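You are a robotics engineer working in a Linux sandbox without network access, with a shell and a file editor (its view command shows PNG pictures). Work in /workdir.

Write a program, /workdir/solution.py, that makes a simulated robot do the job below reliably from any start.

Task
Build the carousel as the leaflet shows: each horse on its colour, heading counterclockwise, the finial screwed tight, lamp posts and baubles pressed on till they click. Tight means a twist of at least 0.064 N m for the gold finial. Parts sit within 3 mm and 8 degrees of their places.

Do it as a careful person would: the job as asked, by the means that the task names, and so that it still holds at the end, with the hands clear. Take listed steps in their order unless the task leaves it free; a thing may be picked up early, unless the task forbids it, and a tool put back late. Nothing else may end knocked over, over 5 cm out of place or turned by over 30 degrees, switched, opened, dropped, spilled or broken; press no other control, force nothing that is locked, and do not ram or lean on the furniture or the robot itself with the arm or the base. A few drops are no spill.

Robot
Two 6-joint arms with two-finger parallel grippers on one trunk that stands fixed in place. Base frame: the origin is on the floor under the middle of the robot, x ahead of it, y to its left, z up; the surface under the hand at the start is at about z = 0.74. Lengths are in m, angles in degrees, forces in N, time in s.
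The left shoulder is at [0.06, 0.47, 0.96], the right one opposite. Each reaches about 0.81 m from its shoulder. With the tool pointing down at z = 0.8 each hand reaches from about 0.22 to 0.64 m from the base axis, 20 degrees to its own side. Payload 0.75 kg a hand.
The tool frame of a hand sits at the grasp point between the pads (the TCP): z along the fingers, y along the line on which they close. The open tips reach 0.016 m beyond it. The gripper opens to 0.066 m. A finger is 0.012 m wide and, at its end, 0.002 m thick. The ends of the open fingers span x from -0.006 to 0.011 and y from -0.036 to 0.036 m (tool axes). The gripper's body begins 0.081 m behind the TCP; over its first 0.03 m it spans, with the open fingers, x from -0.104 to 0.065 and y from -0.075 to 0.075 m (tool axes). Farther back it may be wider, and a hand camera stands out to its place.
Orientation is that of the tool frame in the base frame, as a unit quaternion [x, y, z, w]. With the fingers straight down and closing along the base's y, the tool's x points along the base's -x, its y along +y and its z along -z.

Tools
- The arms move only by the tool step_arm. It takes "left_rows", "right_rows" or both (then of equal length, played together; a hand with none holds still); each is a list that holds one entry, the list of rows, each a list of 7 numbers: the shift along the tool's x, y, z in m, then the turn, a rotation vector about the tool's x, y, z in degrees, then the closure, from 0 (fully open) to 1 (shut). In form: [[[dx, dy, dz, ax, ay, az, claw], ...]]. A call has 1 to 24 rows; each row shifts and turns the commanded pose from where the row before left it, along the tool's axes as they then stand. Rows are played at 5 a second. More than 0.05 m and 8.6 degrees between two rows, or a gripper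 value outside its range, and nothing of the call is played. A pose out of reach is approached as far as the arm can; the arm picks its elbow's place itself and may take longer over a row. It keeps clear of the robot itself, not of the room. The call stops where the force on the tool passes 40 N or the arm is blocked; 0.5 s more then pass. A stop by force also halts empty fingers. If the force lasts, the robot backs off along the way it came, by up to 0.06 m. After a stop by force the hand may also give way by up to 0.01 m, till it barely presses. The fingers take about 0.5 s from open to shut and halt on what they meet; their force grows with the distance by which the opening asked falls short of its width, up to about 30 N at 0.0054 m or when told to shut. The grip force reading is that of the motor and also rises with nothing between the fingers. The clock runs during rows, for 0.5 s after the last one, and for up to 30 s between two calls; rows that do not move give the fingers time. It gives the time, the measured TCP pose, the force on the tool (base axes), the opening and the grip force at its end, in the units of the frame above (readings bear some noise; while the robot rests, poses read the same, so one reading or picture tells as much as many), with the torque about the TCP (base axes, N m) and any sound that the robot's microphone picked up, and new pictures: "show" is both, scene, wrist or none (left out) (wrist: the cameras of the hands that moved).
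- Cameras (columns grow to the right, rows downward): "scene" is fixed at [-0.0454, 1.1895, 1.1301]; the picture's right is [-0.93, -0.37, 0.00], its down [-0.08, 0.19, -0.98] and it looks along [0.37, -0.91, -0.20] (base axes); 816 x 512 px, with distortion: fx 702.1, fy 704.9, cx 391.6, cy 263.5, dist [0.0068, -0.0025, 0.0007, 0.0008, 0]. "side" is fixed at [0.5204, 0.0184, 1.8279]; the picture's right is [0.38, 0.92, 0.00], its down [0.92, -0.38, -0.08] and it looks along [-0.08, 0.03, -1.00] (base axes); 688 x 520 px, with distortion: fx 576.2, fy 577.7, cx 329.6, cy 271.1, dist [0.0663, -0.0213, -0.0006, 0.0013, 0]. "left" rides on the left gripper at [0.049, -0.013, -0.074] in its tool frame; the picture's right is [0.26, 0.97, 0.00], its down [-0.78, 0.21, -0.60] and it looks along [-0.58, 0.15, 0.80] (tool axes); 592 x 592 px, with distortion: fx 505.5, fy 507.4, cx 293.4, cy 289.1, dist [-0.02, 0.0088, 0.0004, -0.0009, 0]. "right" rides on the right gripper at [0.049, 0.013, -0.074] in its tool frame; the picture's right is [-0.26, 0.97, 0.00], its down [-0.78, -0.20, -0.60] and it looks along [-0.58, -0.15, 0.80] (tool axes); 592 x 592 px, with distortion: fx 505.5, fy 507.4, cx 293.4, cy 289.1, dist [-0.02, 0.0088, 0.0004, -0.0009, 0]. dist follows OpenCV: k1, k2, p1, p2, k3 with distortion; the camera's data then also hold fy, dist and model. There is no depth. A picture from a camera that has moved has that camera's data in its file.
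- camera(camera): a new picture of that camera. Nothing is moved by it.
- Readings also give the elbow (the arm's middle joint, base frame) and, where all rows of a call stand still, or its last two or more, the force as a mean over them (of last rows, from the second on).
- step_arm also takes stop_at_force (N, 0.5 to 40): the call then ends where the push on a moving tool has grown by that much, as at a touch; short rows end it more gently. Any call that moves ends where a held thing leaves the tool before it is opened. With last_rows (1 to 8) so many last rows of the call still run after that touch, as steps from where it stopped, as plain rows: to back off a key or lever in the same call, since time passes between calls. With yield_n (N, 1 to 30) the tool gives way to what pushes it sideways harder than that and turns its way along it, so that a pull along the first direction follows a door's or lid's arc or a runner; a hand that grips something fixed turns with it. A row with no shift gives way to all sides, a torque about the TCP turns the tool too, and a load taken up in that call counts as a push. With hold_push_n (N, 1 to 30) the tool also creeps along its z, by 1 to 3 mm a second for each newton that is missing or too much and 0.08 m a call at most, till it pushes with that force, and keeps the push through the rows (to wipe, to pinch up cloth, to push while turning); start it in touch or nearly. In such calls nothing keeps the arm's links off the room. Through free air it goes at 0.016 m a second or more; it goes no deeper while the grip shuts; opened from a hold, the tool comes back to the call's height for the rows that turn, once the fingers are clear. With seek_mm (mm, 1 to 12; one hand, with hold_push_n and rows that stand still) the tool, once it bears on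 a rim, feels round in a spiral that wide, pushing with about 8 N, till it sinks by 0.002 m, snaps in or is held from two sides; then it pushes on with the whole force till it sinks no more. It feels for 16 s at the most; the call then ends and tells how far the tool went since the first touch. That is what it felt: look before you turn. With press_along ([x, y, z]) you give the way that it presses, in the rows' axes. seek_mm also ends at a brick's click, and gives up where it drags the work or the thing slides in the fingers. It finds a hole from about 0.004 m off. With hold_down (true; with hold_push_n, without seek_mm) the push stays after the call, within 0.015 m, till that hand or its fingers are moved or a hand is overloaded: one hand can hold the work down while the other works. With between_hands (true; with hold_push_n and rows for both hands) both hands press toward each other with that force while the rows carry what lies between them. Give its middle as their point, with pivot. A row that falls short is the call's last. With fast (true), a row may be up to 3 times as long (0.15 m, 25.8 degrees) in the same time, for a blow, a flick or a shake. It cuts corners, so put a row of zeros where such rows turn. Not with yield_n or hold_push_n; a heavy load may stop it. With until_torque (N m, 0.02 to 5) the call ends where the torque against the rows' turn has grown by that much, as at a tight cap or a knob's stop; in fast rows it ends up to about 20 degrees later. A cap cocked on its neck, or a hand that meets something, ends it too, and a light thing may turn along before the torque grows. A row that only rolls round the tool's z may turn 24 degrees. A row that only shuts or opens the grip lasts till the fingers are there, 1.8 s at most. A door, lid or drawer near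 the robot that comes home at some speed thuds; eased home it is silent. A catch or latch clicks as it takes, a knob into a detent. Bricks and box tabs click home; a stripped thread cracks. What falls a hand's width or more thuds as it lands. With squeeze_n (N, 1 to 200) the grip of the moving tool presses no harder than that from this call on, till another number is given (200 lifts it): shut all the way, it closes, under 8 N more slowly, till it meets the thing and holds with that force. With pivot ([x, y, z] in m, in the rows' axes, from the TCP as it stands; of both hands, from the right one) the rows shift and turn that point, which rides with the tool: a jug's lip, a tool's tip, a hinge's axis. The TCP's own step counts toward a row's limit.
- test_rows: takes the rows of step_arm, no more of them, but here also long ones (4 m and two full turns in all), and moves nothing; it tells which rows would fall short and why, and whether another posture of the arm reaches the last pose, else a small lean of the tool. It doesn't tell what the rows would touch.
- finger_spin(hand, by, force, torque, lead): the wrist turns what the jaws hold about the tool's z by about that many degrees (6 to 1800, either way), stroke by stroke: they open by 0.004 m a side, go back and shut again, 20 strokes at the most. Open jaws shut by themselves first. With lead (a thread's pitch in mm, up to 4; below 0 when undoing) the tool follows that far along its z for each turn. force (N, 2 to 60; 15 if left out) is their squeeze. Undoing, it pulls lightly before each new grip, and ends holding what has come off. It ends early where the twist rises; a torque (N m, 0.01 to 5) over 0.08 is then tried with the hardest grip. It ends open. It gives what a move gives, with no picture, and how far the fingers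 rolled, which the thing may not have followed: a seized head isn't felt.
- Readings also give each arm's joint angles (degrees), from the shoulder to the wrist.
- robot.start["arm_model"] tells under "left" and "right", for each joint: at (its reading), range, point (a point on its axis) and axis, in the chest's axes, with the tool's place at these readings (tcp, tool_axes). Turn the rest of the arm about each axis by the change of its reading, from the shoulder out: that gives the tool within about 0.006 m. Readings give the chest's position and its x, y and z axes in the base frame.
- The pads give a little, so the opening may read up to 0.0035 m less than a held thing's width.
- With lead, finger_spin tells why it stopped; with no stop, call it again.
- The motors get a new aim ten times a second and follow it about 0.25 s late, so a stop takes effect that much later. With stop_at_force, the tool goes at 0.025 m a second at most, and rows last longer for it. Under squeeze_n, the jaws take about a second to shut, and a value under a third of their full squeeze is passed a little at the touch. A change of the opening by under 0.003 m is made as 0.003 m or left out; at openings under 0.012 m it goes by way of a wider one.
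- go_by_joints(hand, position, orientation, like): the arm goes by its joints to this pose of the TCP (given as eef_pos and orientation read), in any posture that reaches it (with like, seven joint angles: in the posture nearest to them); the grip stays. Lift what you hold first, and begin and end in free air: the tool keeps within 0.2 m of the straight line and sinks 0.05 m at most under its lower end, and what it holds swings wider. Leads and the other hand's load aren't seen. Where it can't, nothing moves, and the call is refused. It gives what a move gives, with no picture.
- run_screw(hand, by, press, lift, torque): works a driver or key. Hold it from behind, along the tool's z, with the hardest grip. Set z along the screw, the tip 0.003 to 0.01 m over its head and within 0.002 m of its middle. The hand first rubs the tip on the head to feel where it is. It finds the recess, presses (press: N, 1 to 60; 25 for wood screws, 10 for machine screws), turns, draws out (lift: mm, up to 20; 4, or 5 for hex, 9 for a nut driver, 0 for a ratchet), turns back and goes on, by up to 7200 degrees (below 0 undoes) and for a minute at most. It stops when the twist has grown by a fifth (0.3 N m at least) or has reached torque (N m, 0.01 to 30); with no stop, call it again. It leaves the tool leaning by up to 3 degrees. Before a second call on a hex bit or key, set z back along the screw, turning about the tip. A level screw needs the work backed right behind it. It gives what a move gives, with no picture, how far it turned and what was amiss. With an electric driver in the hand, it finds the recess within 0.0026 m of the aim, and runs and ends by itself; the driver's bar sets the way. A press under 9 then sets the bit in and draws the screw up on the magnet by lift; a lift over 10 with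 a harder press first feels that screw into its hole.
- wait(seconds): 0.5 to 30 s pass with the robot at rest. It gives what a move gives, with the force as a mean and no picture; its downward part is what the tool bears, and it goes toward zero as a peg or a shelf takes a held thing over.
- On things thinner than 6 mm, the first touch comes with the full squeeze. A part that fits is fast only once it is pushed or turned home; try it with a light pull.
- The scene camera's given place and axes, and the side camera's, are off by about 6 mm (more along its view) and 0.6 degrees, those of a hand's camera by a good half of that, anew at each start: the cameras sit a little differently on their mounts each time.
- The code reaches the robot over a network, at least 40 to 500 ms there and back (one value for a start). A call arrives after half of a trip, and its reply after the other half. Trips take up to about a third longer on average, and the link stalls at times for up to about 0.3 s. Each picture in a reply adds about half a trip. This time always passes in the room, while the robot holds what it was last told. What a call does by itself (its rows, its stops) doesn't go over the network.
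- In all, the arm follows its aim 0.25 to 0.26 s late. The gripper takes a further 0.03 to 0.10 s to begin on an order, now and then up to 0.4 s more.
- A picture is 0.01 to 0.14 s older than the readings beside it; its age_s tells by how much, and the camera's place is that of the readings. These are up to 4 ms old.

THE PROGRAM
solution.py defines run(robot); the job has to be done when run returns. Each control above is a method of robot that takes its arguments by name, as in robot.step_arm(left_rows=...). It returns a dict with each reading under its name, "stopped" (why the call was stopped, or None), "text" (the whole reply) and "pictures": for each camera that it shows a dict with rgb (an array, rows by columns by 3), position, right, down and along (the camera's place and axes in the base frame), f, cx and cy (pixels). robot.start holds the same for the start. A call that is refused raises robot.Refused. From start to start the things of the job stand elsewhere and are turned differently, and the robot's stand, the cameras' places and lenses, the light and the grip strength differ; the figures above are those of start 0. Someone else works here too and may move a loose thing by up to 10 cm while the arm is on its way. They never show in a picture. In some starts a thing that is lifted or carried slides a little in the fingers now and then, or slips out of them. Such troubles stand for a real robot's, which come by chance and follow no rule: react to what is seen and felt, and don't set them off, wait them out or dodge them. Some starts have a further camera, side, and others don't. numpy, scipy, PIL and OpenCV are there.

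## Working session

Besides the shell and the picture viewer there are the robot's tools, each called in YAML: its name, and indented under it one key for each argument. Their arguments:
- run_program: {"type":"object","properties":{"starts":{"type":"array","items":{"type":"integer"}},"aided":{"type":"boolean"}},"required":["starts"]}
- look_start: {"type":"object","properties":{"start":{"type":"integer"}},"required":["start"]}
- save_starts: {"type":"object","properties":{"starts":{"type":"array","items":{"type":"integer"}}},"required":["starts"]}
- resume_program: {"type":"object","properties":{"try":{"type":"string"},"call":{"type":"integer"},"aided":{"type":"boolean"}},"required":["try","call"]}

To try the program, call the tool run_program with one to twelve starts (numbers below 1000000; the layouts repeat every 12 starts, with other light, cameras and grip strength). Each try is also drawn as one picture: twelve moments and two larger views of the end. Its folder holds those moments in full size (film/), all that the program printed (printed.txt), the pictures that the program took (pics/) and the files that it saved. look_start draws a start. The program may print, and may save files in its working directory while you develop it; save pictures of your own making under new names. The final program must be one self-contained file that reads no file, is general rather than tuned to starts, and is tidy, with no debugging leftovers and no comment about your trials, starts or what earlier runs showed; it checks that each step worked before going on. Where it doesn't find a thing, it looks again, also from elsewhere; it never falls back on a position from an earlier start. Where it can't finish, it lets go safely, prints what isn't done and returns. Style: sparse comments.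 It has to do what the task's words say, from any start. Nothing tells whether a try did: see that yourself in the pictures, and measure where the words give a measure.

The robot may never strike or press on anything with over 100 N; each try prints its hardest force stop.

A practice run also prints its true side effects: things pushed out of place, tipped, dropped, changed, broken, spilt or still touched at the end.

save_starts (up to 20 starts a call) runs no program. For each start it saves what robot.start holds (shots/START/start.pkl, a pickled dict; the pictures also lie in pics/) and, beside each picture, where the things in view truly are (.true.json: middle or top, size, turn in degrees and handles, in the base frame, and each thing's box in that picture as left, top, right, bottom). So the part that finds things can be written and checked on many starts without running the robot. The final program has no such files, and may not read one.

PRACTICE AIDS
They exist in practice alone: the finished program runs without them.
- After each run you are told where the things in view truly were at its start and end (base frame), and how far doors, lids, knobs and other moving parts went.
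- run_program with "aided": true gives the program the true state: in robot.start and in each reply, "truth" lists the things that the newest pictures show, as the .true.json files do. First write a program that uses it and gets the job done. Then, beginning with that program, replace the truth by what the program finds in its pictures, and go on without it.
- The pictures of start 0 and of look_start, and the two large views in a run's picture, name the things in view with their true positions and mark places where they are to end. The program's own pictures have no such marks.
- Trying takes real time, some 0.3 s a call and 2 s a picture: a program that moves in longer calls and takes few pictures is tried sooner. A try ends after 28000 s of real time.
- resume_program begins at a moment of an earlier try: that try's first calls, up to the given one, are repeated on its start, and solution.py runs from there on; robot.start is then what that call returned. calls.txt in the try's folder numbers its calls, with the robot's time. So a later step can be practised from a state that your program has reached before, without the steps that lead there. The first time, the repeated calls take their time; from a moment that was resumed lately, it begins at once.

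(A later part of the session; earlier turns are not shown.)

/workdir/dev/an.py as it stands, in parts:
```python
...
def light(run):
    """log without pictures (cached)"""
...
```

run_program:
  starts: [168,169,170,171,172,173,174,175,176,177,178,179]
  aided: true

```text
start 168: the program ran to its end; ended at 2747 s after 1496 calls; force stops 0; side effects: none; picture: runs/039_start168/film.png
truly, at the start (base frame, m): pink horse middle [0.371, -0.019, 0.784], turned 127.0 degrees; teal horse middle [0.383, 0.048, 0.784], turned -172.0 degrees; purple horse middle [0.53, -0.045, 0.789], turned -90.0 degrees; white horse middle [0.31, -0.138, 0.784], turned 173.0 degrees; lower column middle [0.474, -0.33, 0.765], turned -93.0 degrees; upper column middle [0.53, -0.195, 0.797], turned -90.0 degrees; striped canopy middle [0.39, 0.314, 0.772], turned -11.0 degrees; lamp post middle [0.653, -0.068, 0.753], turned -6.0 degrees; lamp post middle [0.578, -0.094, 0.759], turned -20.0 degrees; lamp post middle [0.605, 0.199, 0.759], turned -74.0 degrees; lamp post middle [0.578, -0.155, 0.759], turned 57.0 degrees; gold finial middle [0.404, 0.19, 0.752], turned 78.0 degrees; purple bauble middle [0.572, 0.396, 0.76], turned 142.0 degrees; purple bauble middle [0.627, 0.343, 0.763], turned -90.0 degrees; purple bauble middle [0.629, 0.073, 0.76], turned -143.0 degrees; purple bauble middle [0.666, 0.113, 0.748], turned -91.0 degrees
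truly, at the end (base frame, m): pink horse middle [0.478, 0.096, 0.824], turned -91.0 degrees; teal horse middle [0.53, 0.052, 0.824], turned 0.0 degrees; purple horse middle [0.574, 0.104, 0.824], turned 90.0 degrees; white horse middle [0.521, 0.148, 0.824], turned 180.0 degrees; lower column middle [0.525, 0.1, 0.805], turned 90.0 degrees; upper column middle [0.525, 0.1, 0.872], turned -1.0 degrees; striped canopy middle [0.526, 0.1, 0.893], turned 89.0 degrees; lamp post middle [0.478, 0.053, 0.813], turned -63.0 degrees; lamp post middle [0.573, 0.147, 0.813], turned 48.0 degrees; lamp post middle [0.479, 0.147, 0.813], turned 179.0 degrees; lamp post middle [0.572, 0.053, 0.813], turned -154.0 degrees; gold finial middle [0.525, 0.1, 0.933], turned -42.0 degrees; purple bauble middle [0.525, 0.046, 0.902], turned -168.0 degrees; purple bauble middle [0.526, 0.154, 0.902], turned -129.0 degrees; purple bauble middle [0.58, 0.1, 0.902], turned 86.0 degrees; purple bauble middle [0.472, 0.101, 0.902], turned 138.0 degrees
done 16 t2747 ok

start 169: the program ran to its end; ended at 2151 s after 1341 calls; force stops 0; side effects: none; picture: runs/039_start169/film.png
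truly, at the start (base frame, m): pink horse middle [0.318, -0.239, 0.784], turned -108.0 degrees; teal horse middle [0.355, -0.107, 0.784], turned 8.0 degrees; purple horse middle [0.53, -0.245, 0.789], turned -90.0 degrees; white horse middle [0.325, -0.159, 0.784], turned -109.0 degrees; lower column middle [0.462, -0.452, 0.765], turned -54.0 degrees; upper column middle [0.355, -0.412, 0.757], turned -67.0 degrees; striped canopy middle [0.427, 0.092, 0.775], turned 3.0 degrees; lamp post middle [0.629, -0.318, 0.759], turned -18.0 degrees; lamp post middle [0.676, -0.306, 0.747], turned 38.0 degrees; lamp post middle [0.642, -0.192, 0.759], turned 58.0 degrees; lamp post middle [0.606, -0.402, 0.759], turned -65.0 degrees; gold finial middle [0.498, 0.212, 0.764], turned -125.0 degrees; purple bauble middle [0.565, 0.167, 0.76], turned 21.0 degrees; purple bauble middle [0.629, 0.172, 0.76], turned 72.0 degrees; purple bauble middle [0.638, -0.081, 0.76], turned -20.0 degrees; purple bauble middle [0.602, 0.09, 0.76], turned -58.0 degrees
truly, at the end (base frame, m): pink horse middle [0.477, -0.104, 0.824], turned -90.0 degrees; teal horse middle [0.53, -0.148, 0.824], turned 0.0 degrees; purple horse middle [0.573, -0.096, 0.824], turned 89.0 degrees; white horse middle [0.521, -0.052, 0.824], turned -180.0 degrees; lower column middle [0.526, -0.1, 0.805], turned -179.0 degrees; upper column middle [0.525, -0.1, 0.872], turned 91.0 degrees; striped canopy middle [0.525, -0.1, 0.893], turned 0.0 degrees; lamp post middle [0.572, -0.053, 0.813], turned 150.0 degrees; lamp post middle [0.478, -0.053, 0.813], turned 136.0 degrees; lamp post middle [0.478, -0.147, 0.813], turned -121.0 degrees; lamp post middle [0.572, -0.147, 0.813], turned 140.0 degrees; gold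 finial middle [0.525, -0.1, 0.933], turned 54.0 degrees; purple bauble middle [0.579, -0.1, 0.902], turned -47.0 degrees; purple bauble middle [0.525, -0.154, 0.902], turned -71.0 degrees; purple bauble middle [0.525, -0.046, 0.902], turned 1.0 degrees; purple bauble middle [0.471, -0.1, 0.902], turned -109.0 degrees
done 16 t2151 ok

start 170: the program ran to its end; ended at 2205 s after 1316 calls; force stops 0; side effects: none; picture: runs/039_start170/film.png
truly, at the start (base frame, m): pink horse middle [0.345, -0.15, 0.784], turned 109.0 degrees; teal horse middle [0.322, -0.049, 0.784], turned -11.0 degrees; purple horse middle [0.358, 0.06, 0.784], turned 22.0 degrees; white horse middle [0.38, 0.003, 0.784], turned -103.0 degrees; lower column middle [0.37, -0.184, 0.757], turned 96.0 degrees; upper column middle [0.53, -0.195, 0.797], turned -90.0 degrees; striped canopy middle [0.51, 0.28, 0.775], turned -90.0 degrees; lamp post middle [0.644, 0.205, 0.759], turned -1.0 degrees; lamp post middle [0.62, -0.033, 0.759], turned -63.0 degrees; lamp post middle [0.558, -0.124, 0.759], turned 64.0 degrees; lamp post middle [0.655, -0.138, 0.753], turned -15.0 degrees; gold finial middle [0.389, 0.24, 0.752], turned -166.0 degrees; purple bauble middle [0.6, 0.386, 0.76], turned -147.0 degrees; purple bauble middle [0.627, 0.343, 0.763], turned -90.0 degrees; purple bauble middle [0.649, 0.311, 0.76], turned -89.0 degrees; purple bauble middle [0.627, 0.239, 0.763], turned -90.0 degrees
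truly, at the end (base frame, m): pink horse middle [0.477, 0.095, 0.824], turned -91.0 degrees; teal horse middle [0.529, 0.052, 0.824], turned 0.0 degrees; purple horse middle [0.573, 0.104, 0.824], turned 89.0 degrees; white horse middle [0.521, 0.147, 0.824], turned 180.0 degrees; lower column middle [0.525, 0.1, 0.805], turned 179.0 degrees; upper column middle [0.525, 0.099, 0.872], turned -1.0 degrees; striped canopy middle [0.526, 0.099, 0.893], turned 89.0 degrees; lamp post middle [0.478, 0.147, 0.813], turned -161.0 degrees; lamp post middle [0.572, 0.052, 0.813], turned -126.0 degrees; lamp post middle [0.572, 0.146, 0.813], turned 165.0 degrees; lamp post middle [0.478, 0.053, 0.813], turned 99.0 degrees; gold finial middle [0.525, 0.099, 0.933], turned 78.0 degrees; purple bauble middle [0.58, 0.098, 0.902], turned 103.0 degrees; purple bauble middle [0.524, 0.045, 0.902], turned -135.0 degrees; purple bauble middle [0.527, 0.153, 0.902], turned 90.0 degrees; purple bauble middle [0.472, 0.101, 0.902], turned 11.0 degrees
done 16 t2204 ok

start 171: the program ran to its end; ended at 2370 s after 1330 calls; force stops 0; side effects: none; picture: runs/039_start171/film.png
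truly, at the start (base frame, m): pink horse middle [0.465, -0.33, 0.789], turned -90.0 degrees; teal horse middle [0.367, -0.179, 0.784], turned -165.0 degrees; purple horse middle [0.357, -0.128, 0.784], turned -171.0 degrees; white horse middle [0.53, -0.33, 0.789], turned -90.0 degrees; lower column middle [0.448, -0.455, 0.765], turned 107.0 degrees; upper column middle [0.329, -0.313, 0.792], turned -138.0 degrees; striped canopy middle [0.468, 0.081, 0.775], turned 105.0 degrees; lamp post middle [0.664, -0.267, 0.747], turned -12.0 degrees; lamp post middle [0.636, -0.108, 0.759], turned 29.0 degrees; lamp post middle [0.642, -0.144, 0.757], turned 25.0 degrees; lamp post middle [0.653, -0.39, 0.755], turned -14.0 degrees; gold finial middle [0.536, 0.221, 0.764], turned -2.0 degrees; purple bauble middle [0.569, 0.195, 0.76], turned -167.0 degrees; purple bauble middle [0.627, 0.184, 0.76], turned -134.0 degrees; purple bauble middle [0.593, 0.114, 0.76], turned -75.0 degrees; purple bauble middle [0.59, -0.201, 0.76], turned -106.0 degrees
truly, at the end (base frame, m): pink horse middle [0.478, -0.105, 0.824], turned -89.0 degrees; teal horse middle [0.53, -0.148, 0.824], turned 0.0 degrees; purple horse middle [0.574, -0.095, 0.824], turned 90.0 degrees; white horse middle [0.521, -0.052, 0.824], turned 179.0 degrees; lower column middle [0.526, -0.1, 0.805], turned -91.0 degrees; upper column middle [0.526, -0.1, 0.872], turned -4.0 degrees; striped canopy middle [0.526, -0.1, 0.893], turned 90.0 degrees; lamp post middle [0.479, -0.147, 0.813], turned 16.0 degrees; lamp post middle [0.479, -0.053, 0.813], turned 77.0 degrees; lamp post middle [0.573, -0.147, 0.813], turned -94.0 degrees; lamp post middle [0.573, -0.053, 0.813], turned 6.0 degrees; gold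 finial middle [0.526, -0.1, 0.933], turned 57.0 degrees; purple bauble middle [0.525, -0.046, 0.902], turned 93.0 degrees; purple bauble middle [0.58, -0.099, 0.902], turned 89.0 degrees; purple bauble middle [0.472, -0.1, 0.902], turned 83.0 degrees; purple bauble middle [0.526, -0.154, 0.902], turned 141.0 degrees
done 16 t2370 ok

start 172: the program ran to its end; ended at 2694 s after 1448 calls; force stops 0; side effects: none; picture: runs/039_start172/film.png
truly, at the start (base frame, m): pink horse middle [0.403, -0.268, 0.784], turned 68.0 degrees; teal horse middle [0.465, -0.145, 0.789], turned -90.0 degrees; purple horse middle [0.53, -0.145, 0.789], turned -90.0 degrees; white horse middle [0.53, -0.23, 0.789], turned -90.0 degrees; lower column middle [0.329, -0.373, 0.765], turned -146.0 degrees; upper column middle [0.341, -0.063, 0.792], turned 151.0 degrees; striped canopy middle [0.51, 0.18, 0.775], turned -90.0 degrees; lamp post middle [0.656, -0.185, 0.753], turned -60.0 degrees; lamp post middle [0.625, -0.068, 0.759], turned -22.0 degrees; lamp post middle [0.64, -0.222, 0.759], turned -74.0 degrees; lamp post middle [0.615, -0.302, 0.759], turned -3.0 degrees; gold finial middle [0.475, 0.308, 0.764], turned -32.0 degrees; purple bauble middle [0.611, 0.281, 0.76], turned 17.0 degrees; purple bauble middle [0.564, 0.297, 0.76], turned 66.0 degrees; purple bauble middle [0.682, 0.232, 0.748], turned 82.0 degrees; purple bauble middle [0.637, 0.094, 0.76], turned -37.0 degrees
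truly, at the end (base frame, m): pink horse middle [0.478, -0.003, 0.824], turned -92.0 degrees; teal horse middle [0.53, -0.047, 0.824], turned 1.0 degrees; purple horse middle [0.574, 0.005, 0.824], turned 89.0 degrees; white horse middle [0.522, 0.048, 0.824], turned 179.0 degrees; lower column middle [0.526, 0.001, 0.805], turned 89.0 degrees; upper column middle [0.526, 0.001, 0.872], turned 178.0 degrees; striped canopy middle [0.526, 0.001, 0.893], turned -90.0 degrees; lamp post middle [0.479, -0.046, 0.813], turned 124.0 degrees; lamp post middle [0.479, 0.048, 0.813], turned 172.0 degrees; lamp post middle [0.573, -0.047, 0.813], turned -165.0 degrees; lamp post middle [0.573, 0.047, 0.813], turned 62.0 degrees; gold finial middle [0.526, 0.001, 0.933], turned 45.0 degrees; purple bauble middle [0.527, -0.053, 0.902], turned 162.0 degrees; purple bauble middle [0.472, 0.001, 0.902], turned 109.0 degrees; purple bauble middle [0.526, 0.055, 0.902], turned 180.0 degrees; purple bauble middle [0.58, 0.001, 0.902], turned 121.0 degrees
done 16 t2694 ok

start 173: the program ran to its end; ended at 2743 s after 1361 calls; force stops 0; side effects: none; picture: runs/039_start173/film.png
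truly, at the start (base frame, m): pink horse middle [0.465, -0.23, 0.789], turned -90.0 degrees; teal horse middle [0.357, 0.0, 0.784], turned 0.0 degrees; purple horse middle [0.402, -0.081, 0.784], turned -87.0 degrees; white horse middle [0.53, -0.23, 0.789], turned -90.0 degrees; lower column middle [0.414, -0.408, 0.765], turned 160.0 degrees; upper column middle [0.342, -0.184, 0.757], turned 81.0 degrees; striped canopy middle [0.422, 0.226, 0.775], turned 16.0 degrees; lamp post middle [0.566, -0.174, 0.759], turned 9.0 degrees; lamp post middle [0.662, -0.084, 0.747], turned 0.0 degrees; lamp post middle [0.667, -0.178, 0.747], turned -28.0 degrees; lamp post middle [0.59, -0.267, 0.759], turned -14.0 degrees; gold finial middle [0.511, 0.344, 0.749], turned -162.0 degrees; purple bauble middle [0.601, 0.297, 0.76], turned 120.0 degrees; purple bauble middle [0.626, 0.233, 0.76], turned -10.0 degrees; purple bauble middle [0.631, 0.013, 0.76], turned -102.0 degrees; purple bauble middle [0.671, 0.133, 0.748], turned 112.0 degrees
truly, at the end (base frame, m): pink horse middle [0.477, -0.004, 0.824], turned -90.0 degrees; teal horse middle [0.529, -0.048, 0.824], turned 0.0 degrees; purple horse middle [0.573, 0.004, 0.824], turned 90.0 degrees; white horse middle [0.521, 0.049, 0.824], turned 179.0 degrees; lower column middle [0.525, 0.001, 0.805], turned -91.0 degrees; upper column middle [0.526, 0.001, 0.872], turned -92.0 degrees; striped canopy middle [0.526, 0.001, 0.893], turned -90.0 degrees; lamp post middle [0.479, 0.048, 0.813], turned -176.0 degrees; lamp post middle [0.478, -0.046, 0.813], turned 131.0 degrees; lamp post middle [0.573, 0.047, 0.813], turned 64.0 degrees; lamp post middle [0.572, -0.047, 0.813], turned -133.0 degrees; gold finial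 middle [0.526, 0.0, 0.933], turned -13.0 degrees; purple bauble middle [0.472, 0.001, 0.902], turned 64.0 degrees; purple bauble middle [0.526, 0.055, 0.902], turned -176.0 degrees; purple bauble middle [0.58, 0.0, 0.902], turned 61.0 degrees; purple bauble middle [0.526, -0.053, 0.902], turned 179.0 degrees
done 16 t2743 ok

start 174: the program ran to its end; ended at 2008 s after 1273 calls; force stops 0; side effects: none; picture: runs/039_start174/film.png
truly, at the start (base frame, m): pink horse middle [0.357, -0.256, 0.784], turned -129.0 degrees; teal horse middle [0.353, -0.022, 0.784], turned 3.0 degrees; purple horse middle [0.405, -0.149, 0.784], turned -46.0 degrees; white horse middle [0.343, -0.086, 0.784], turned -165.0 degrees; lower column middle [0.451, -0.403, 0.765], turned 129.0 degrees; upper column middle [0.53, -0.295, 0.797], turned -90.0 degrees; striped canopy middle [0.396, 0.218, 0.772], turned -94.0 degrees; lamp post middle [0.644, 0.066, 0.759], turned -47.0 degrees; lamp post middle [0.592, -0.216, 0.759], turned -76.0 degrees; lamp post middle [0.559, -0.217, 0.759], turned -43.0 degrees; lamp post middle [0.635, -0.3, 0.759], turned -29.0 degrees; gold finial middle [0.509, 0.359, 0.752], turned -173.0 degrees; purple bauble middle [0.627, 0.295, 0.763], turned -90.0 degrees; purple bauble middle [0.591, 0.278, 0.76], turned -4.0 degrees; purple bauble middle [0.662, 0.105, 0.748], turned 35.0 degrees; purple bauble middle [0.623, -0.149, 0.76], turned 114.0 degrees
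truly, at the end (base frame, m): pink horse middle [0.478, -0.004, 0.824], turned -90.0 degrees; teal horse middle [0.53, -0.049, 0.824], turned 0.0 degrees; purple horse middle [0.573, 0.004, 0.824], turned 90.0 degrees; white horse middle [0.521, 0.048, 0.824], turned 180.0 degrees; lower column middle [0.526, 0.0, 0.805], turned -180.0 degrees; upper column middle [0.526, 0.0, 0.872], turned 1.0 degrees; striped canopy middle [0.525, 0.0, 0.893], turned 0.0 degrees; lamp post middle [0.479, 0.047, 0.813], turned 146.0 degrees; lamp post middle [0.573, -0.047, 0.813], turned -153.0 degrees; lamp post middle [0.573, 0.047, 0.813], turned 166.0 degrees; lamp post middle [0.479, -0.047, 0.813], turned -108.0 degrees; gold finial middle [0.526, 0.0, 0.933], turned -5.0 degrees; purple bauble middle [0.525, 0.054, 0.902], turned -44.0 degrees; purple bauble middle [0.471, 0.0, 0.902], turned 84.0 degrees; purple bauble middle [0.579, 0.0, 0.902], turned 70.0 degrees; purple bauble middle [0.525, -0.054, 0.902], turned -121.0 degrees
done 16 t2008 ok

start 175: the program ran to its end; ended at 2437 s after 1306 calls; force stops 0; side effects: none; picture: runs/039_start175/film.png
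truly, at the start (base frame, m): pink horse middle [0.411, -0.026, 0.784], turned 45.0 degrees; teal horse middle [0.412, 0.04, 0.784], turned 43.0 degrees; purple horse middle [0.406, -0.172, 0.784], turned -7.0 degrees; white horse middle [0.403, -0.133, 0.784], turned -170.0 degrees; lower column middle [0.47, -0.279, 0.765], turned 88.0 degrees; upper column middle [0.53, -0.195, 0.797], turned -90.0 degrees; striped canopy middle [0.447, 0.307, 0.775], turned 107.0 degrees; lamp post middle [0.601, -0.048, 0.759], turned -144.0 degrees; lamp post middle [0.565, -0.089, 0.759], turned -65.0 degrees; lamp post middle [0.622, -0.085, 0.759], turned -26.0 degrees; lamp post middle [0.634, -0.186, 0.759], turned 68.0 degrees; gold finial middle [0.552, 0.473, 0.749], turned 177.0 degrees; purple bauble middle [0.598, 0.362, 0.76], turned -37.0 degrees; purple bauble middle [0.583, 0.398, 0.76], turned -165.0 degrees; purple bauble middle [0.637, -0.044, 0.76], turned 77.0 degrees; purple bauble middle [0.571, 0.288, 0.76], turned -107.0 degrees
truly, at the end (base frame, m): pink horse middle [0.477, 0.096, 0.824], turned -91.0 degrees; teal horse middle [0.529, 0.052, 0.824], turned 0.0 degrees; purple horse middle [0.573, 0.104, 0.824], turned 90.0 degrees; white horse middle [0.522, 0.148, 0.824], turned 180.0 degrees; lower column middle [0.525, 0.1, 0.805], turned 89.0 degrees; upper column middle [0.525, 0.101, 0.872], turned -1.0 degrees; striped canopy middle [0.525, 0.101, 0.893], turned 179.0 degrees; lamp post middle [0.478, 0.053, 0.813], turned -137.0 degrees; lamp post middle [0.573, 0.147, 0.813], turned 65.0 degrees; lamp post middle [0.572, 0.053, 0.813], turned -77.0 degrees; lamp post middle [0.479, 0.147, 0.813], turned -138.0 degrees; gold finial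 middle [0.525, 0.101, 0.933], turned 134.0 degrees; purple bauble middle [0.525, 0.047, 0.902], turned 171.0 degrees; purple bauble middle [0.471, 0.101, 0.902], turned 87.0 degrees; purple bauble middle [0.526, 0.155, 0.902], turned -73.0 degrees; purple bauble middle [0.579, 0.1, 0.902], turned 102.0 degrees
done 16 t2437 ok

start 176: the program ran to its end; ended at 2404 s after 1556 calls; force stops 0; side effects: none; picture: runs/039_start176/film.png
truly, at the start (base frame, m): pink horse middle [0.333, -0.226, 0.784], turned 164.0 degrees; teal horse middle [0.346, -0.063, 0.784], turned -31.0 degrees; purple horse middle [0.292, -0.125, 0.784], turned 37.0 degrees; white horse middle [0.53, -0.23, 0.789], turned -90.0 degrees; lower column middle [0.401, -0.328, 0.765], turned 119.0 degrees; upper column middle [0.53, -0.295, 0.797], turned -90.0 degrees; striped canopy middle [0.51, 0.18, 0.775], turned -90.0 degrees; lamp post middle [0.557, -0.162, 0.759], turned 9.0 degrees; lamp post middle [0.663, -0.085, 0.753], turned 29.0 degrees; lamp post middle [0.635, -0.199, 0.759], turned 4.0 degrees; lamp post middle [0.573, -0.277, 0.759], turned 59.0 degrees; gold finial middle [0.51, 0.295, 0.769], turned -90.0 degrees; purple bauble middle [0.593, 0.289, 0.76], turned 138.0 degrees; purple bauble middle [0.659, 0.24, 0.751], turned 18.0 degrees; purple bauble middle [0.662, 0.075, 0.748], turned 81.0 degrees; purple bauble middle [0.575, -0.11, 0.76], turned 162.0 degrees
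truly, at the end (base frame, m): pink horse middle [0.477, -0.004, 0.824], turned -90.0 degrees; teal horse middle [0.529, -0.048, 0.824], turned -1.0 degrees; purple horse middle [0.573, 0.004, 0.824], turned 89.0 degrees; white horse middle [0.521, 0.048, 0.824], turned 179.0 degrees; lower column middle [0.525, 0.0, 0.805], turned -92.0 degrees; upper column middle [0.525, 0.0, 0.872], turned -3.0 degrees; striped canopy middle [0.525, 0.0, 0.893], turned -1.0 degrees; lamp post middle [0.572, 0.047, 0.813], turned 144.0 degrees; lamp post middle [0.478, 0.047, 0.813], turned -140.0 degrees; lamp post middle [0.477, -0.047, 0.813], turned 164.0 degrees; lamp post middle [0.571, -0.047, 0.813], turned -142.0 degrees; gold finial middle [0.525, 0.0, 0.933], turned 58.0 degrees; purple bauble middle [0.471, 0.001, 0.902], turned 146.0 degrees; purple bauble middle [0.526, 0.054, 0.902], turned 70.0 degrees; purple bauble middle [0.579, -0.001, 0.902], turned 124.0 degrees; purple bauble middle [0.524, -0.054, 0.902], turned 175.0 degrees
done 16 t2404 ok

start 177: the program ran to its end; ended at 2454 s after 1417 calls; force stops 0; side effects: none; picture: runs/039_start177/film.png
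truly, at the start (base frame, m): pink horse middle [0.386, -0.015, 0.784], turned 70.0 degrees; teal horse middle [0.465, -0.145, 0.789], turned -90.0 degrees; purple horse middle [0.342, -0.16, 0.784], turned 114.0 degrees; white horse middle [0.53, -0.23, 0.789], turned -90.0 degrees; lower column middle [0.431, -0.381, 0.757], turned -5.0 degrees; upper column middle [0.53, -0.295, 0.797], turned -90.0 degrees; striped canopy middle [0.406, 0.203, 0.773], turned 93.0 degrees; lamp post middle [0.577, 0.113, 0.759], turned 35.0 degrees; lamp post middle [0.555, -0.183, 0.759], turned 83.0 degrees; lamp post middle [0.651, -0.153, 0.755], turned 6.0 degrees; lamp post middle [0.558, -0.255, 0.759], turned -55.0 degrees; gold finial middle [0.41, 0.088, 0.749], turned 105.0 degrees; purple bauble middle [0.584, 0.232, 0.76], turned -172.0 degrees; purple bauble middle [0.634, 0.276, 0.76], turned -100.0 degrees; purple bauble middle [0.642, 0.027, 0.76], turned -60.0 degrees; purple bauble middle [0.585, -0.125, 0.76], turned 156.0 degrees
truly, at the end (base frame, m): pink horse middle [0.477, -0.005, 0.824], turned -90.0 degrees; teal horse middle [0.53, -0.048, 0.824], turned 0.0 degrees; purple horse middle [0.573, 0.004, 0.824], turned 90.0 degrees; white horse middle [0.521, 0.047, 0.824], turned 180.0 degrees; lower column middle [0.526, 0.0, 0.805], turned 90.0 degrees; upper column middle [0.526, 0.0, 0.872], turned -1.0 degrees; striped canopy middle [0.526, 0.0, 0.893], turned 90.0 degrees; lamp post middle [0.478, -0.047, 0.813], turned -79.0 degrees; lamp post middle [0.572, 0.046, 0.813], turned -147.0 degrees; lamp post middle [0.478, 0.047, 0.813], turned 72.0 degrees; gold finial middle [0.526, 0.0, 0.933], turned 89.0 degrees; purple bauble middle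 [0.526, 0.054, 0.902], turned 88.0 degrees; purple bauble middle [0.472, 0.0, 0.902], turned 176.0 degrees; purple bauble middle [0.58, 0.0, 0.902], turned 137.0 degrees; purple bauble middle [0.526, -0.054, 0.902], turned -93.0 degrees; teal t-shirt middle [0.609, 0.51, 0.775], its own corners (two of the hem, then the upper outer ends) [[0.528, 0.515, 0.742], [0.604, 0.533, 0.741], [0.625, 0.412, 0.741], [0.548, 0.583, 0.743]], the middle of its top edge [0.701, 0.457, 0.742], 17% lying open
done 16 t2454 ok

start 178: the program ran to its end; ended at 2382 s after 1413 calls; force stops 0; side effects: none; picture: runs/039_start178/film.png
truly, at the start (base frame, m): pink horse middle [0.465, -0.33, 0.789], turned -90.0 degrees; teal horse middle [0.353, -0.358, 0.784], turned -132.0 degrees; purple horse middle [0.53, -0.245, 0.789], turned -90.0 degrees; white horse middle [0.409, -0.142, 0.784], turned -89.0 degrees; lower column middle [0.335, -0.426, 0.765], turned 145.0 degrees; upper column middle [0.33, -0.144, 0.792], turned -158.0 degrees; striped canopy middle [0.51, 0.08, 0.775], turned -90.0 degrees; lamp post middle [0.645, -0.139, 0.759], turned -38.0 degrees; lamp post middle [0.635, -0.051, 0.759], turned 67.0 degrees; lamp post middle [0.597, -0.205, 0.759], turned -11.0 degrees; lamp post middle [0.625, -0.373, 0.759], turned -20.0 degrees; gold finial middle [0.462, 0.202, 0.764], turned 78.0 degrees; purple bauble middle [0.598, 0.19, 0.76], turned -122.0 degrees; purple bauble middle [0.612, 0.152, 0.76], turned -23.0 degrees; purple bauble middle [0.677, 0.144, 0.748], turned -25.0 degrees; purple bauble middle [0.674, -0.213, 0.748], turned 178.0 degrees
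truly, at the end (base frame, m): pink horse middle [0.477, -0.104, 0.824], turned -91.0 degrees; teal horse middle [0.53, -0.148, 0.824], turned -2.0 degrees; purple horse middle [0.573, -0.095, 0.824], turned 90.0 degrees; white horse middle [0.521, -0.051, 0.824], turned 180.0 degrees; lower column middle [0.525, -0.1, 0.805], turned -2.0 degrees; upper column middle [0.525, -0.1, 0.872], turned 178.0 degrees; striped canopy middle [0.525, -0.1, 0.893], turned -178.0 degrees; lamp post middle [0.572, -0.053, 0.813], turned 172.0 degrees; lamp post middle [0.478, -0.147, 0.813], turned -34.0 degrees; lamp post middle [0.478, -0.053, 0.813], turned 143.0 degrees; lamp post middle [0.572, -0.147, 0.813], turned -100.0 degrees; gold finial middle [0.525, -0.1, 0.933], turned 13.0 degrees; purple bauble middle [0.523, -0.046, 0.902], turned 102.0 degrees; purple bauble middle [0.526, -0.154, 0.902], turned -77.0 degrees; purple bauble middle [0.471, -0.101, 0.902], turned -81.0 degrees; purple bauble middle [0.579, -0.099, 0.902], turned 96.0 degrees
done 16 t2382 ok

start 179: the program ran to its end; ended at 2491 s after 1202 calls; force stops 0; side effects: none; picture: runs/039_start179/film.png
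truly, at the start (base frame, m): pink horse middle [0.465, -0.33, 0.789], turned -90.0 degrees; teal horse middle [0.405, -0.218, 0.784], turned -37.0 degrees; purple horse middle [0.365, -0.373, 0.784], turned -63.0 degrees; white horse middle [0.53, -0.33, 0.789], turned -90.0 degrees; lower column middle [0.472, -0.478, 0.765], turned -68.0 degrees; upper column middle [0.338, -0.098, 0.757], turned -109.0 degrees; striped canopy middle [0.51, 0.08, 0.775], turned -90.0 degrees; lamp post middle [0.571, -0.21, 0.759], turned -52.0 degrees; lamp post middle [0.569, -0.243, 0.759], turned 79.0 degrees; lamp post middle [0.612, -0.221, 0.759], turned 12.0 degrees; lamp post middle [0.608, -0.394, 0.759], turned -60.0 degrees; gold finial middle [0.547, 0.258, 0.757], turned 91.0 degrees; purple bauble middle [0.606, 0.209, 0.76], turned -130.0 degrees; purple bauble middle [0.612, 0.151, 0.76], turned -35.0 degrees; purple bauble middle [0.639, -0.063, 0.76], turned -92.0 degrees; purple bauble middle [0.641, -0.14, 0.76], turned 56.0 degrees
truly, at the end (base frame, m): pink horse middle [0.478, -0.104, 0.824], turned -90.0 degrees; teal horse middle [0.53, -0.148, 0.824], turned 0.0 degrees; purple horse middle [0.574, -0.095, 0.824], turned 91.0 degrees; white horse middle [0.521, -0.052, 0.824], turned 180.0 degrees; lower column middle [0.526, -0.1, 0.805], turned 180.0 degrees; upper column middle [0.527, -0.099, 0.872], turned 90.0 degrees; striped canopy middle [0.527, -0.099, 0.893], turned -90.0 degrees; lamp post middle [0.573, -0.147, 0.813], turned -169.0 degrees; lamp post middle [0.573, -0.053, 0.813], turned 140.0 degrees; lamp post middle [0.479, -0.147, 0.813], turned 157.0 degrees; lamp post middle [0.479, -0.053, 0.813], turned 158.0 degrees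; gold finial middle [0.527, -0.099, 0.933], turned 7.0 degrees; purple bauble middle [0.473, -0.099, 0.902], turned 99.0 degrees; purple bauble middle [0.581, -0.099, 0.902], turned 108.0 degrees; purple bauble middle [0.527, -0.153, 0.902], turned -89.0 degrees; purple bauble middle [0.527, -0.045, 0.902], turned -95.0 degrees
done 16 t2491 ok
```

```bash
cd /workdir/runs; for f in 039_*/ev.txt; do echo -n "${f:9:3} snaps $(grep -c 'HEARD.*snap' $f) thuds $(grep -c 'HEARD.*thud' $f) pinches $(grep -c ' pinch ' $f) thumbs $(grep -c ' thumb ' $f) noclick $(grep -c 'does not click' $f); "; echo; done; cat 039_*/ev.txt | grep TROUBLE | sed -E 's/.*TROUBLE //; s/(left|right)/X/; s/(purple|white|pink|teal) horse/horse/' | awk -F'@' '{n=split($2,a," "); print $1 "@ " a[n-2], a[n-1], a[n]}' | sort | uniq -c | sort -rn | head -40; cd ../dev; python3 - <<'EOF'
from an import *
L=light('039_start177')
for k in range(len(L)-1,0,-1):
    r=L[k][2]; T=[t for t in (r and r.get('pictures') and r.get('truth') or []) if t['name']=='lamp post' and t['centre'][0]>.55 and t['centre'][1]>0]
    if T: print(k,len(L),T[0]['centre'],T[0]['tilt']); break
EOF
```

```text
168 snaps 8 thuds 0 pinches 4 thumbs 1 noclick 0; 
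169 snaps 8 thuds 0 pinches 4 thumbs 0 noclick 0; 
170 snaps 8 thuds 0 pinches 4 thumbs 0 noclick 0; 
171 snaps 8 thuds 0 pinches 4 thumbs 0 noclick 0; 
172 snaps 8 thuds 0 pinches 7 thumbs 0 noclick 3; 
173 snaps 8 thuds 0 pinches 4 thumbs 0 noclick 0; 
174 snaps 8 thuds 0 pinches 4 thumbs 0 noclick 0; 
175 snaps 8 thuds 0 pinches 4 thumbs 0 noclick 0; 
176 snaps 8 thuds 0 pinches 6 thumbs 0 noclick 0; 
177 snaps 8 thuds 1 pinches 4 thumbs 0 noclick 0; 
178 snaps 8 thuds 1 pinches 4 thumbs 0 noclick 0; 
179 snaps 8 thuds 0 pinches 4 thumbs 0 noclick 0; 
      4 the lamp post is not where it was @ persist find sight
      4 the X arm finds no free way @ move travel cross
      3 the bauble does not click @ build persist step
      2 the upper column is not where it was @ persist find sight
      2 the lower column is not where it was @ persist find sight
      2 the lamp post is not where it was @ rake find sight
      2 the lamp post is not where it was @ fetch grasp sight
      2 the horse is not where it was @ persist find sight
      2 the horse is not where it was @ fetch grasp sight
      2 the X hand falls short @ rake push confirm
      2 the X hand falls short @ move_aside grasp confirm
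      2 the X hand falls short @ fetch grasp confirm
      1 the upper column slipped out of the hand @ lift play take_stock
      1 the upper column is not where it was @ set_in examine sight
      1 the upper column is not where it was @ fetch grasp sight
      1 the lower column slipped out of the hand @ swing_far swing take_stock
      1 the lower column slipped out of the hand @ lift play take_stock
      1 the lower column is not where it was @ set_in examine sight
      1 the lamp post slipped out of the hand @ rest play take_stock
      1 the lamp post slipped out of the hand @ lift play take_stock
      1 the lamp post is not where it was @ set_aside find sight
      1 the horse does not sit well @ build persist step
      1 the canopy slipped out of the hand @ swing_far swing take_stock
      1 the canopy is not where it was @ persist find sight
      1 the bauble slipped out of the hand @ lift play take_stock
      1 the X hand falls short @ pinch astride confirm
      1 the X elbow went past straight @ swing_far swing take_stock
      1 the X camera cannot be brought there @ view_of watch move_to_best
1412 1418 [0.572, 0.046, 0.813] 0
```

View /workdir/runs/039_start177/film.png

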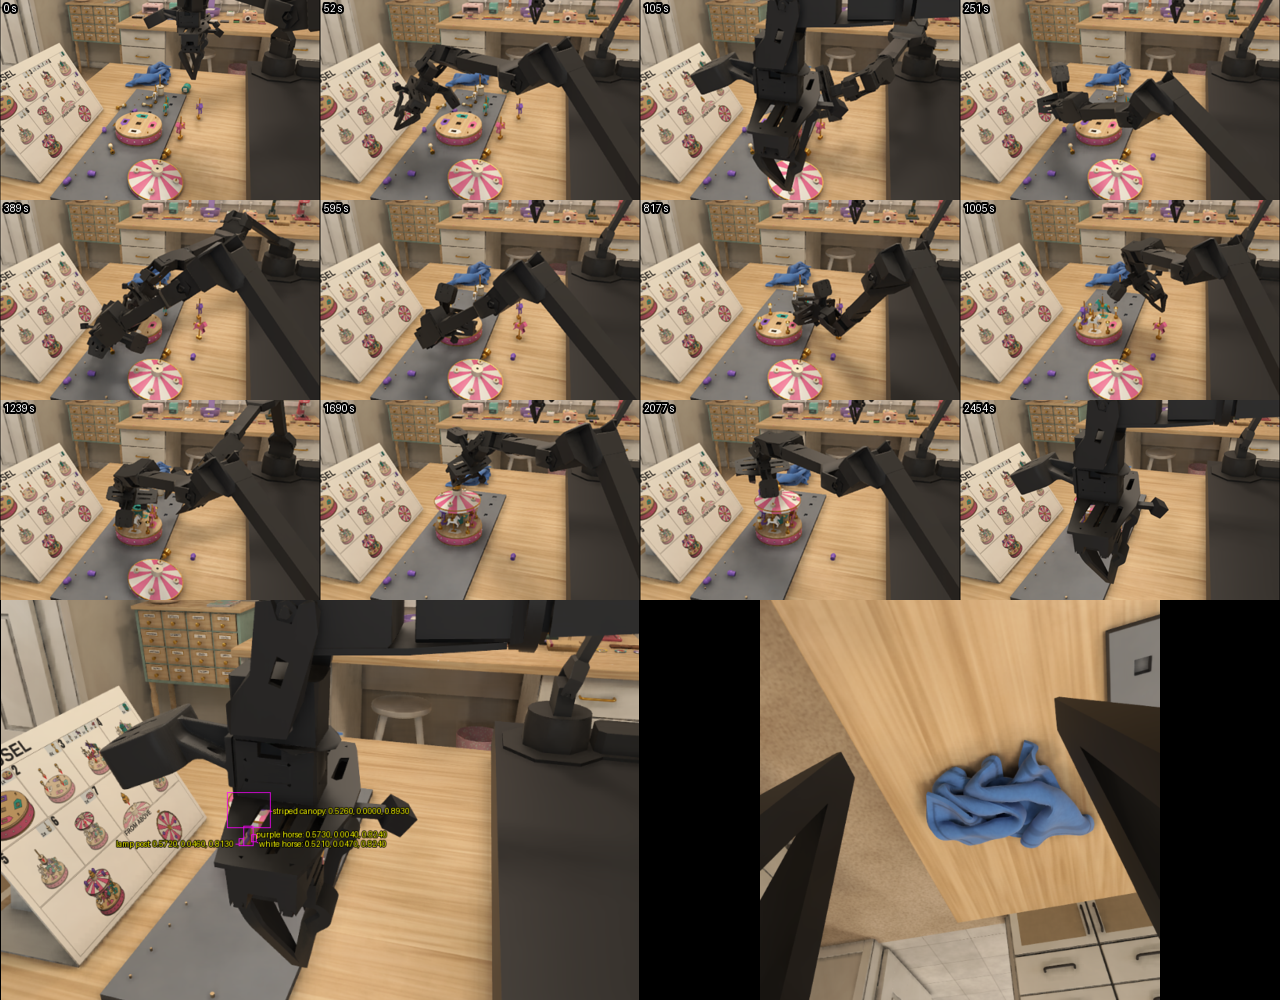

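```bash
cd /workdir/dev; python3 - <<'EOF'
from an import *
L=light('039_start177')
for k in range(len(L)-1,0,-1):
    r=L[k][2]; T=[t for t in (r and r.get('pictures') and r.get('truth') or []) if t['name']=='lamp post' and t['centre'][0]>.55 and t['centre'][1]<0]
    if T: print(k,len(L),T[0]['centre'],T[0]['tilt']); break
EOF
cd ../runs; sed -n '/step 12 /,$p' 039_start172/ev.txt | grep -E "pinch|astride|press|TROUBLE|inspect" | cut -c1-150; echo; sed -n '/step 12 /,$p' 039_start176/ev.txt | grep -E "pinch|astride|press|TROUBLE|REACH" | cut -c1-150; grep -l "past straight" 039_*/ev.txt; grep -h -B6 -A6 "past straight" 039_*/ev.txt | cut -c1-170
```

```text
1412 1418 [0.572, -0.048, 0.813] 0
1113 t2086  press -> clicks+0 z-floor 2.2 F[ 2. -0.  3.] xy(2.6,2.9)
1121 t2101  inspect -> (-0.3,0.1,0.6) [-0.3  0.6  0. ] [true-(0.3,-0.2,-0.7) tilt0 yaw-178 vs tilt0 yaw-103]
1121 t2101  pinch bauble(-4.3,54.2,114.0)
1128 t2115   astride left az -6 lean 24 roll 0 camover
1138 t2134   press -> clicks+1 z-floor 4.1 F[-4.  5.  7.] xy(2.7,2.8)
1178 t2212  press -> clicks+0 z-floor 6.0 F[ 6. -6. -1.] xy(0.1,-0.4)
1186 t2225  inspect -> (0.2,-0.1,0.6) [-1.  -0.2  0. ] [true-(0.1,0.4,-0.3) tilt0 yaw110 vs tilt1 yaw-86]
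1186 t2225  pinch bauble(-53.1,-3.4,113.6)
1192 t2235   astride left az -76 lean 26 roll 0 camover
1205 t2255   press -> clicks+0 z-floor 1.4 F[-9.  8. 18.] xy(-3.4,-4.2)
1208 t2259  TROUBLE the bauble does not click @ build persist step
1215 t2273  inspect -> (-0.3,-0.2,0.5) [-0.4 -0.6  0. ] [true-(0.3,-0.4,0.1) tilt0 yaw101 vs tilt0 yaw-85]
1215 t2273  pinch bauble(-53.3,-3.6,113.2)
1220 t2283   astride left az -36 lean 25 roll 0 camover
1233 t2303   press -> clicks+0 z-floor 1.0 F[-4.  3. 19.] xy(-3.7,-6.8)
1236 t2307  TROUBLE the bauble does not click @ build persist step
1243 t2321  inspect -> (0.1,0.3,0.6) [0.5 0.3 0. ] [true-(0.5,0.3,0.2) tilt0 yaw117 vs tilt0 yaw-82]
1243 t2321  pinch bauble(-52.5,-5.3,113.1)
1248 t2330   astride left az -63 lean 24 roll 0 camunder
1263 t2354   press -> clicks+0 z-floor 2.0 F[-2.  2. 15.] xy(-4.5,-0.9)
1266 t2358  TROUBLE the bauble does not click @ build persist step
1274 t2372  inspect -> (-0.0,0.3,0.5) [ 0.6 -0.7 -0. ] [true-(0.5,-0.5,0.2) tilt0 yaw107 vs tilt0 yaw-86]
1274 t2372  pinch bauble(-52.5,-1.5,113.1)
1279 t2382   astride right az 38 lean 25 roll 0 camunder
1289 t2398   press -> clicks+1 z-floor 1.8 F[ 0.  4. 16.] xy(-2.2,4.2)
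1337 t2488  press -> clicks+0 z-floor 5.0 F[-13.   9.   2.] xy(1.4,0.8)
1345 t2501  inspect -> (0.2,0.2,0.5) [0.3 0.1 0. ] [true-(-0.9,0.2,-0.5) tilt0 yaw123 vs tilt0 yaw-78]
1345 t2501  pinch bauble(55.9,3.8,113.8)
1351 t2514   astride right az 68 lean 47 roll 0 camover
1360 t2529   press -> clicks+1 z-floor 2.6 F[-7. -5.  9.] xy(3.6,-1.8)
1392 t2594  press -> clicks+0 z-floor 7.6 F[ 4. -6. -1.] xy(0.3,-0.5)
1400 t2607  inspect -> (-0.4,-0.1,0.5) [ 0.4 -0.1  0. ] [true-(0.4,-0.5,-0.4) tilt0 yaw164 vs tilt0 yaw55]
1400 t2607  pinch bauble(2.6,-53.5,113.7)
1408 t2621   astride right az 48 lean 25 roll 0 camunder
1417 t2636   press -> clicks+1 z-floor 2.3 F[-7. -7. 10.] xy(3.2,-2.8)
1425 t2649  astride left az -64 lean 33 roll 0 camover

1309 t2026  press -> clicks+0 z-floor 4.0 F[ 4. -3.  4.] xy(2.7,0.9)
1317 t2037  pinch bauble(53.9,0.3,113.4)
1323 t2048   astride right az 66 lean 46 roll 0 camover
1334 t2064   press -> clicks+1 z-floor 2.8 F[ 0. -1.  9.] xy(2.9,-2.4)
1366 t2114  press -> clicks+0 z-floor 3.9 F[-4.  3.  5.] xy(2.7,2.7)
1374 t2125  pinch bauble(1.7,54.1,113.5)
1381 t2136   astride left az -17 lean 24 roll 0 camover
1387 t2144   TROUBLE the left hand falls short @ build persist step pinch astride confirm
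1395 t2156  pinch bauble(1.9,54.1,113.3)
1400 t2164   astride left az -64 lean 25 roll 0 camover
1410 t2178   press -> clicks+1 z-floor 2.7 F[-10.   9.   6.] xy(2.8,3.3)
1457 t2259  press -> clicks+0 z-floor 5.7 F[-5.  7.  5.] xy(-2.5,-2.2)
1465 t2271  pinch bauble(-1.4,-53.9,113.6)
1473 t2282   astride right az 80 lean 24 roll 0 camover
1482 t2293   press -> clicks+1 z-floor 2.5 F[-10.  -8.   8.] xy(4.8,-3.4)
1518 t2348  press -> clicks+0 z-floor 5.8 F[-0.  0.  3.] xy(0.4,-0.0)
1525 t2358  pinch bauble(-54.7,0.4,113.3)
1532 t2368   astride right az 9 lean 26 roll 0 camover
1543 t2384   press -> clicks+1 z-floor 1.6 F[-4. -7.  9.] xy(-2.3,4.0)
039_start178/ev.txt
 446 t774  sink -> True (0.1,-0.8,0.4)
 451 t781  HEARD snap
 451 t781  press -> clicks+1 z-floor 1.5 F[  6. -13.  16.] xy(0.3,-0.3)
 454 t785 step 4 purpleH ck=784.8 cpu84 wall1122 mem299
 454 t785  grasp purpleH (5.0,-139.9,-0.8) r az -97 lean 24 roll 0 camover op15
 458 t793   sight -> (5.0,-140.1,-0.7) [true-(0.1,0.8,-0.3) tilt0 yaw-90 vs tilt0 yaw-90]
 472 t813  TROUBLE the right elbow went past straight @ travel cross swing_far swing_far swing take_stock
 472 t813 withdraw 
 473 t814  set_aside right
 473 t814   put_down (-154.5,100.0,-50.0) tilt0 ()
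 475 t817    feel_hold -> op2.7 [true-(0.4,-0.3,-1.0) tilt2 yaw31 vs tilt1 yaw30]
 481 t829 find 
 481 t829 step 4 purpleH ck=828.6 cpu86 wall1171 mem299
```

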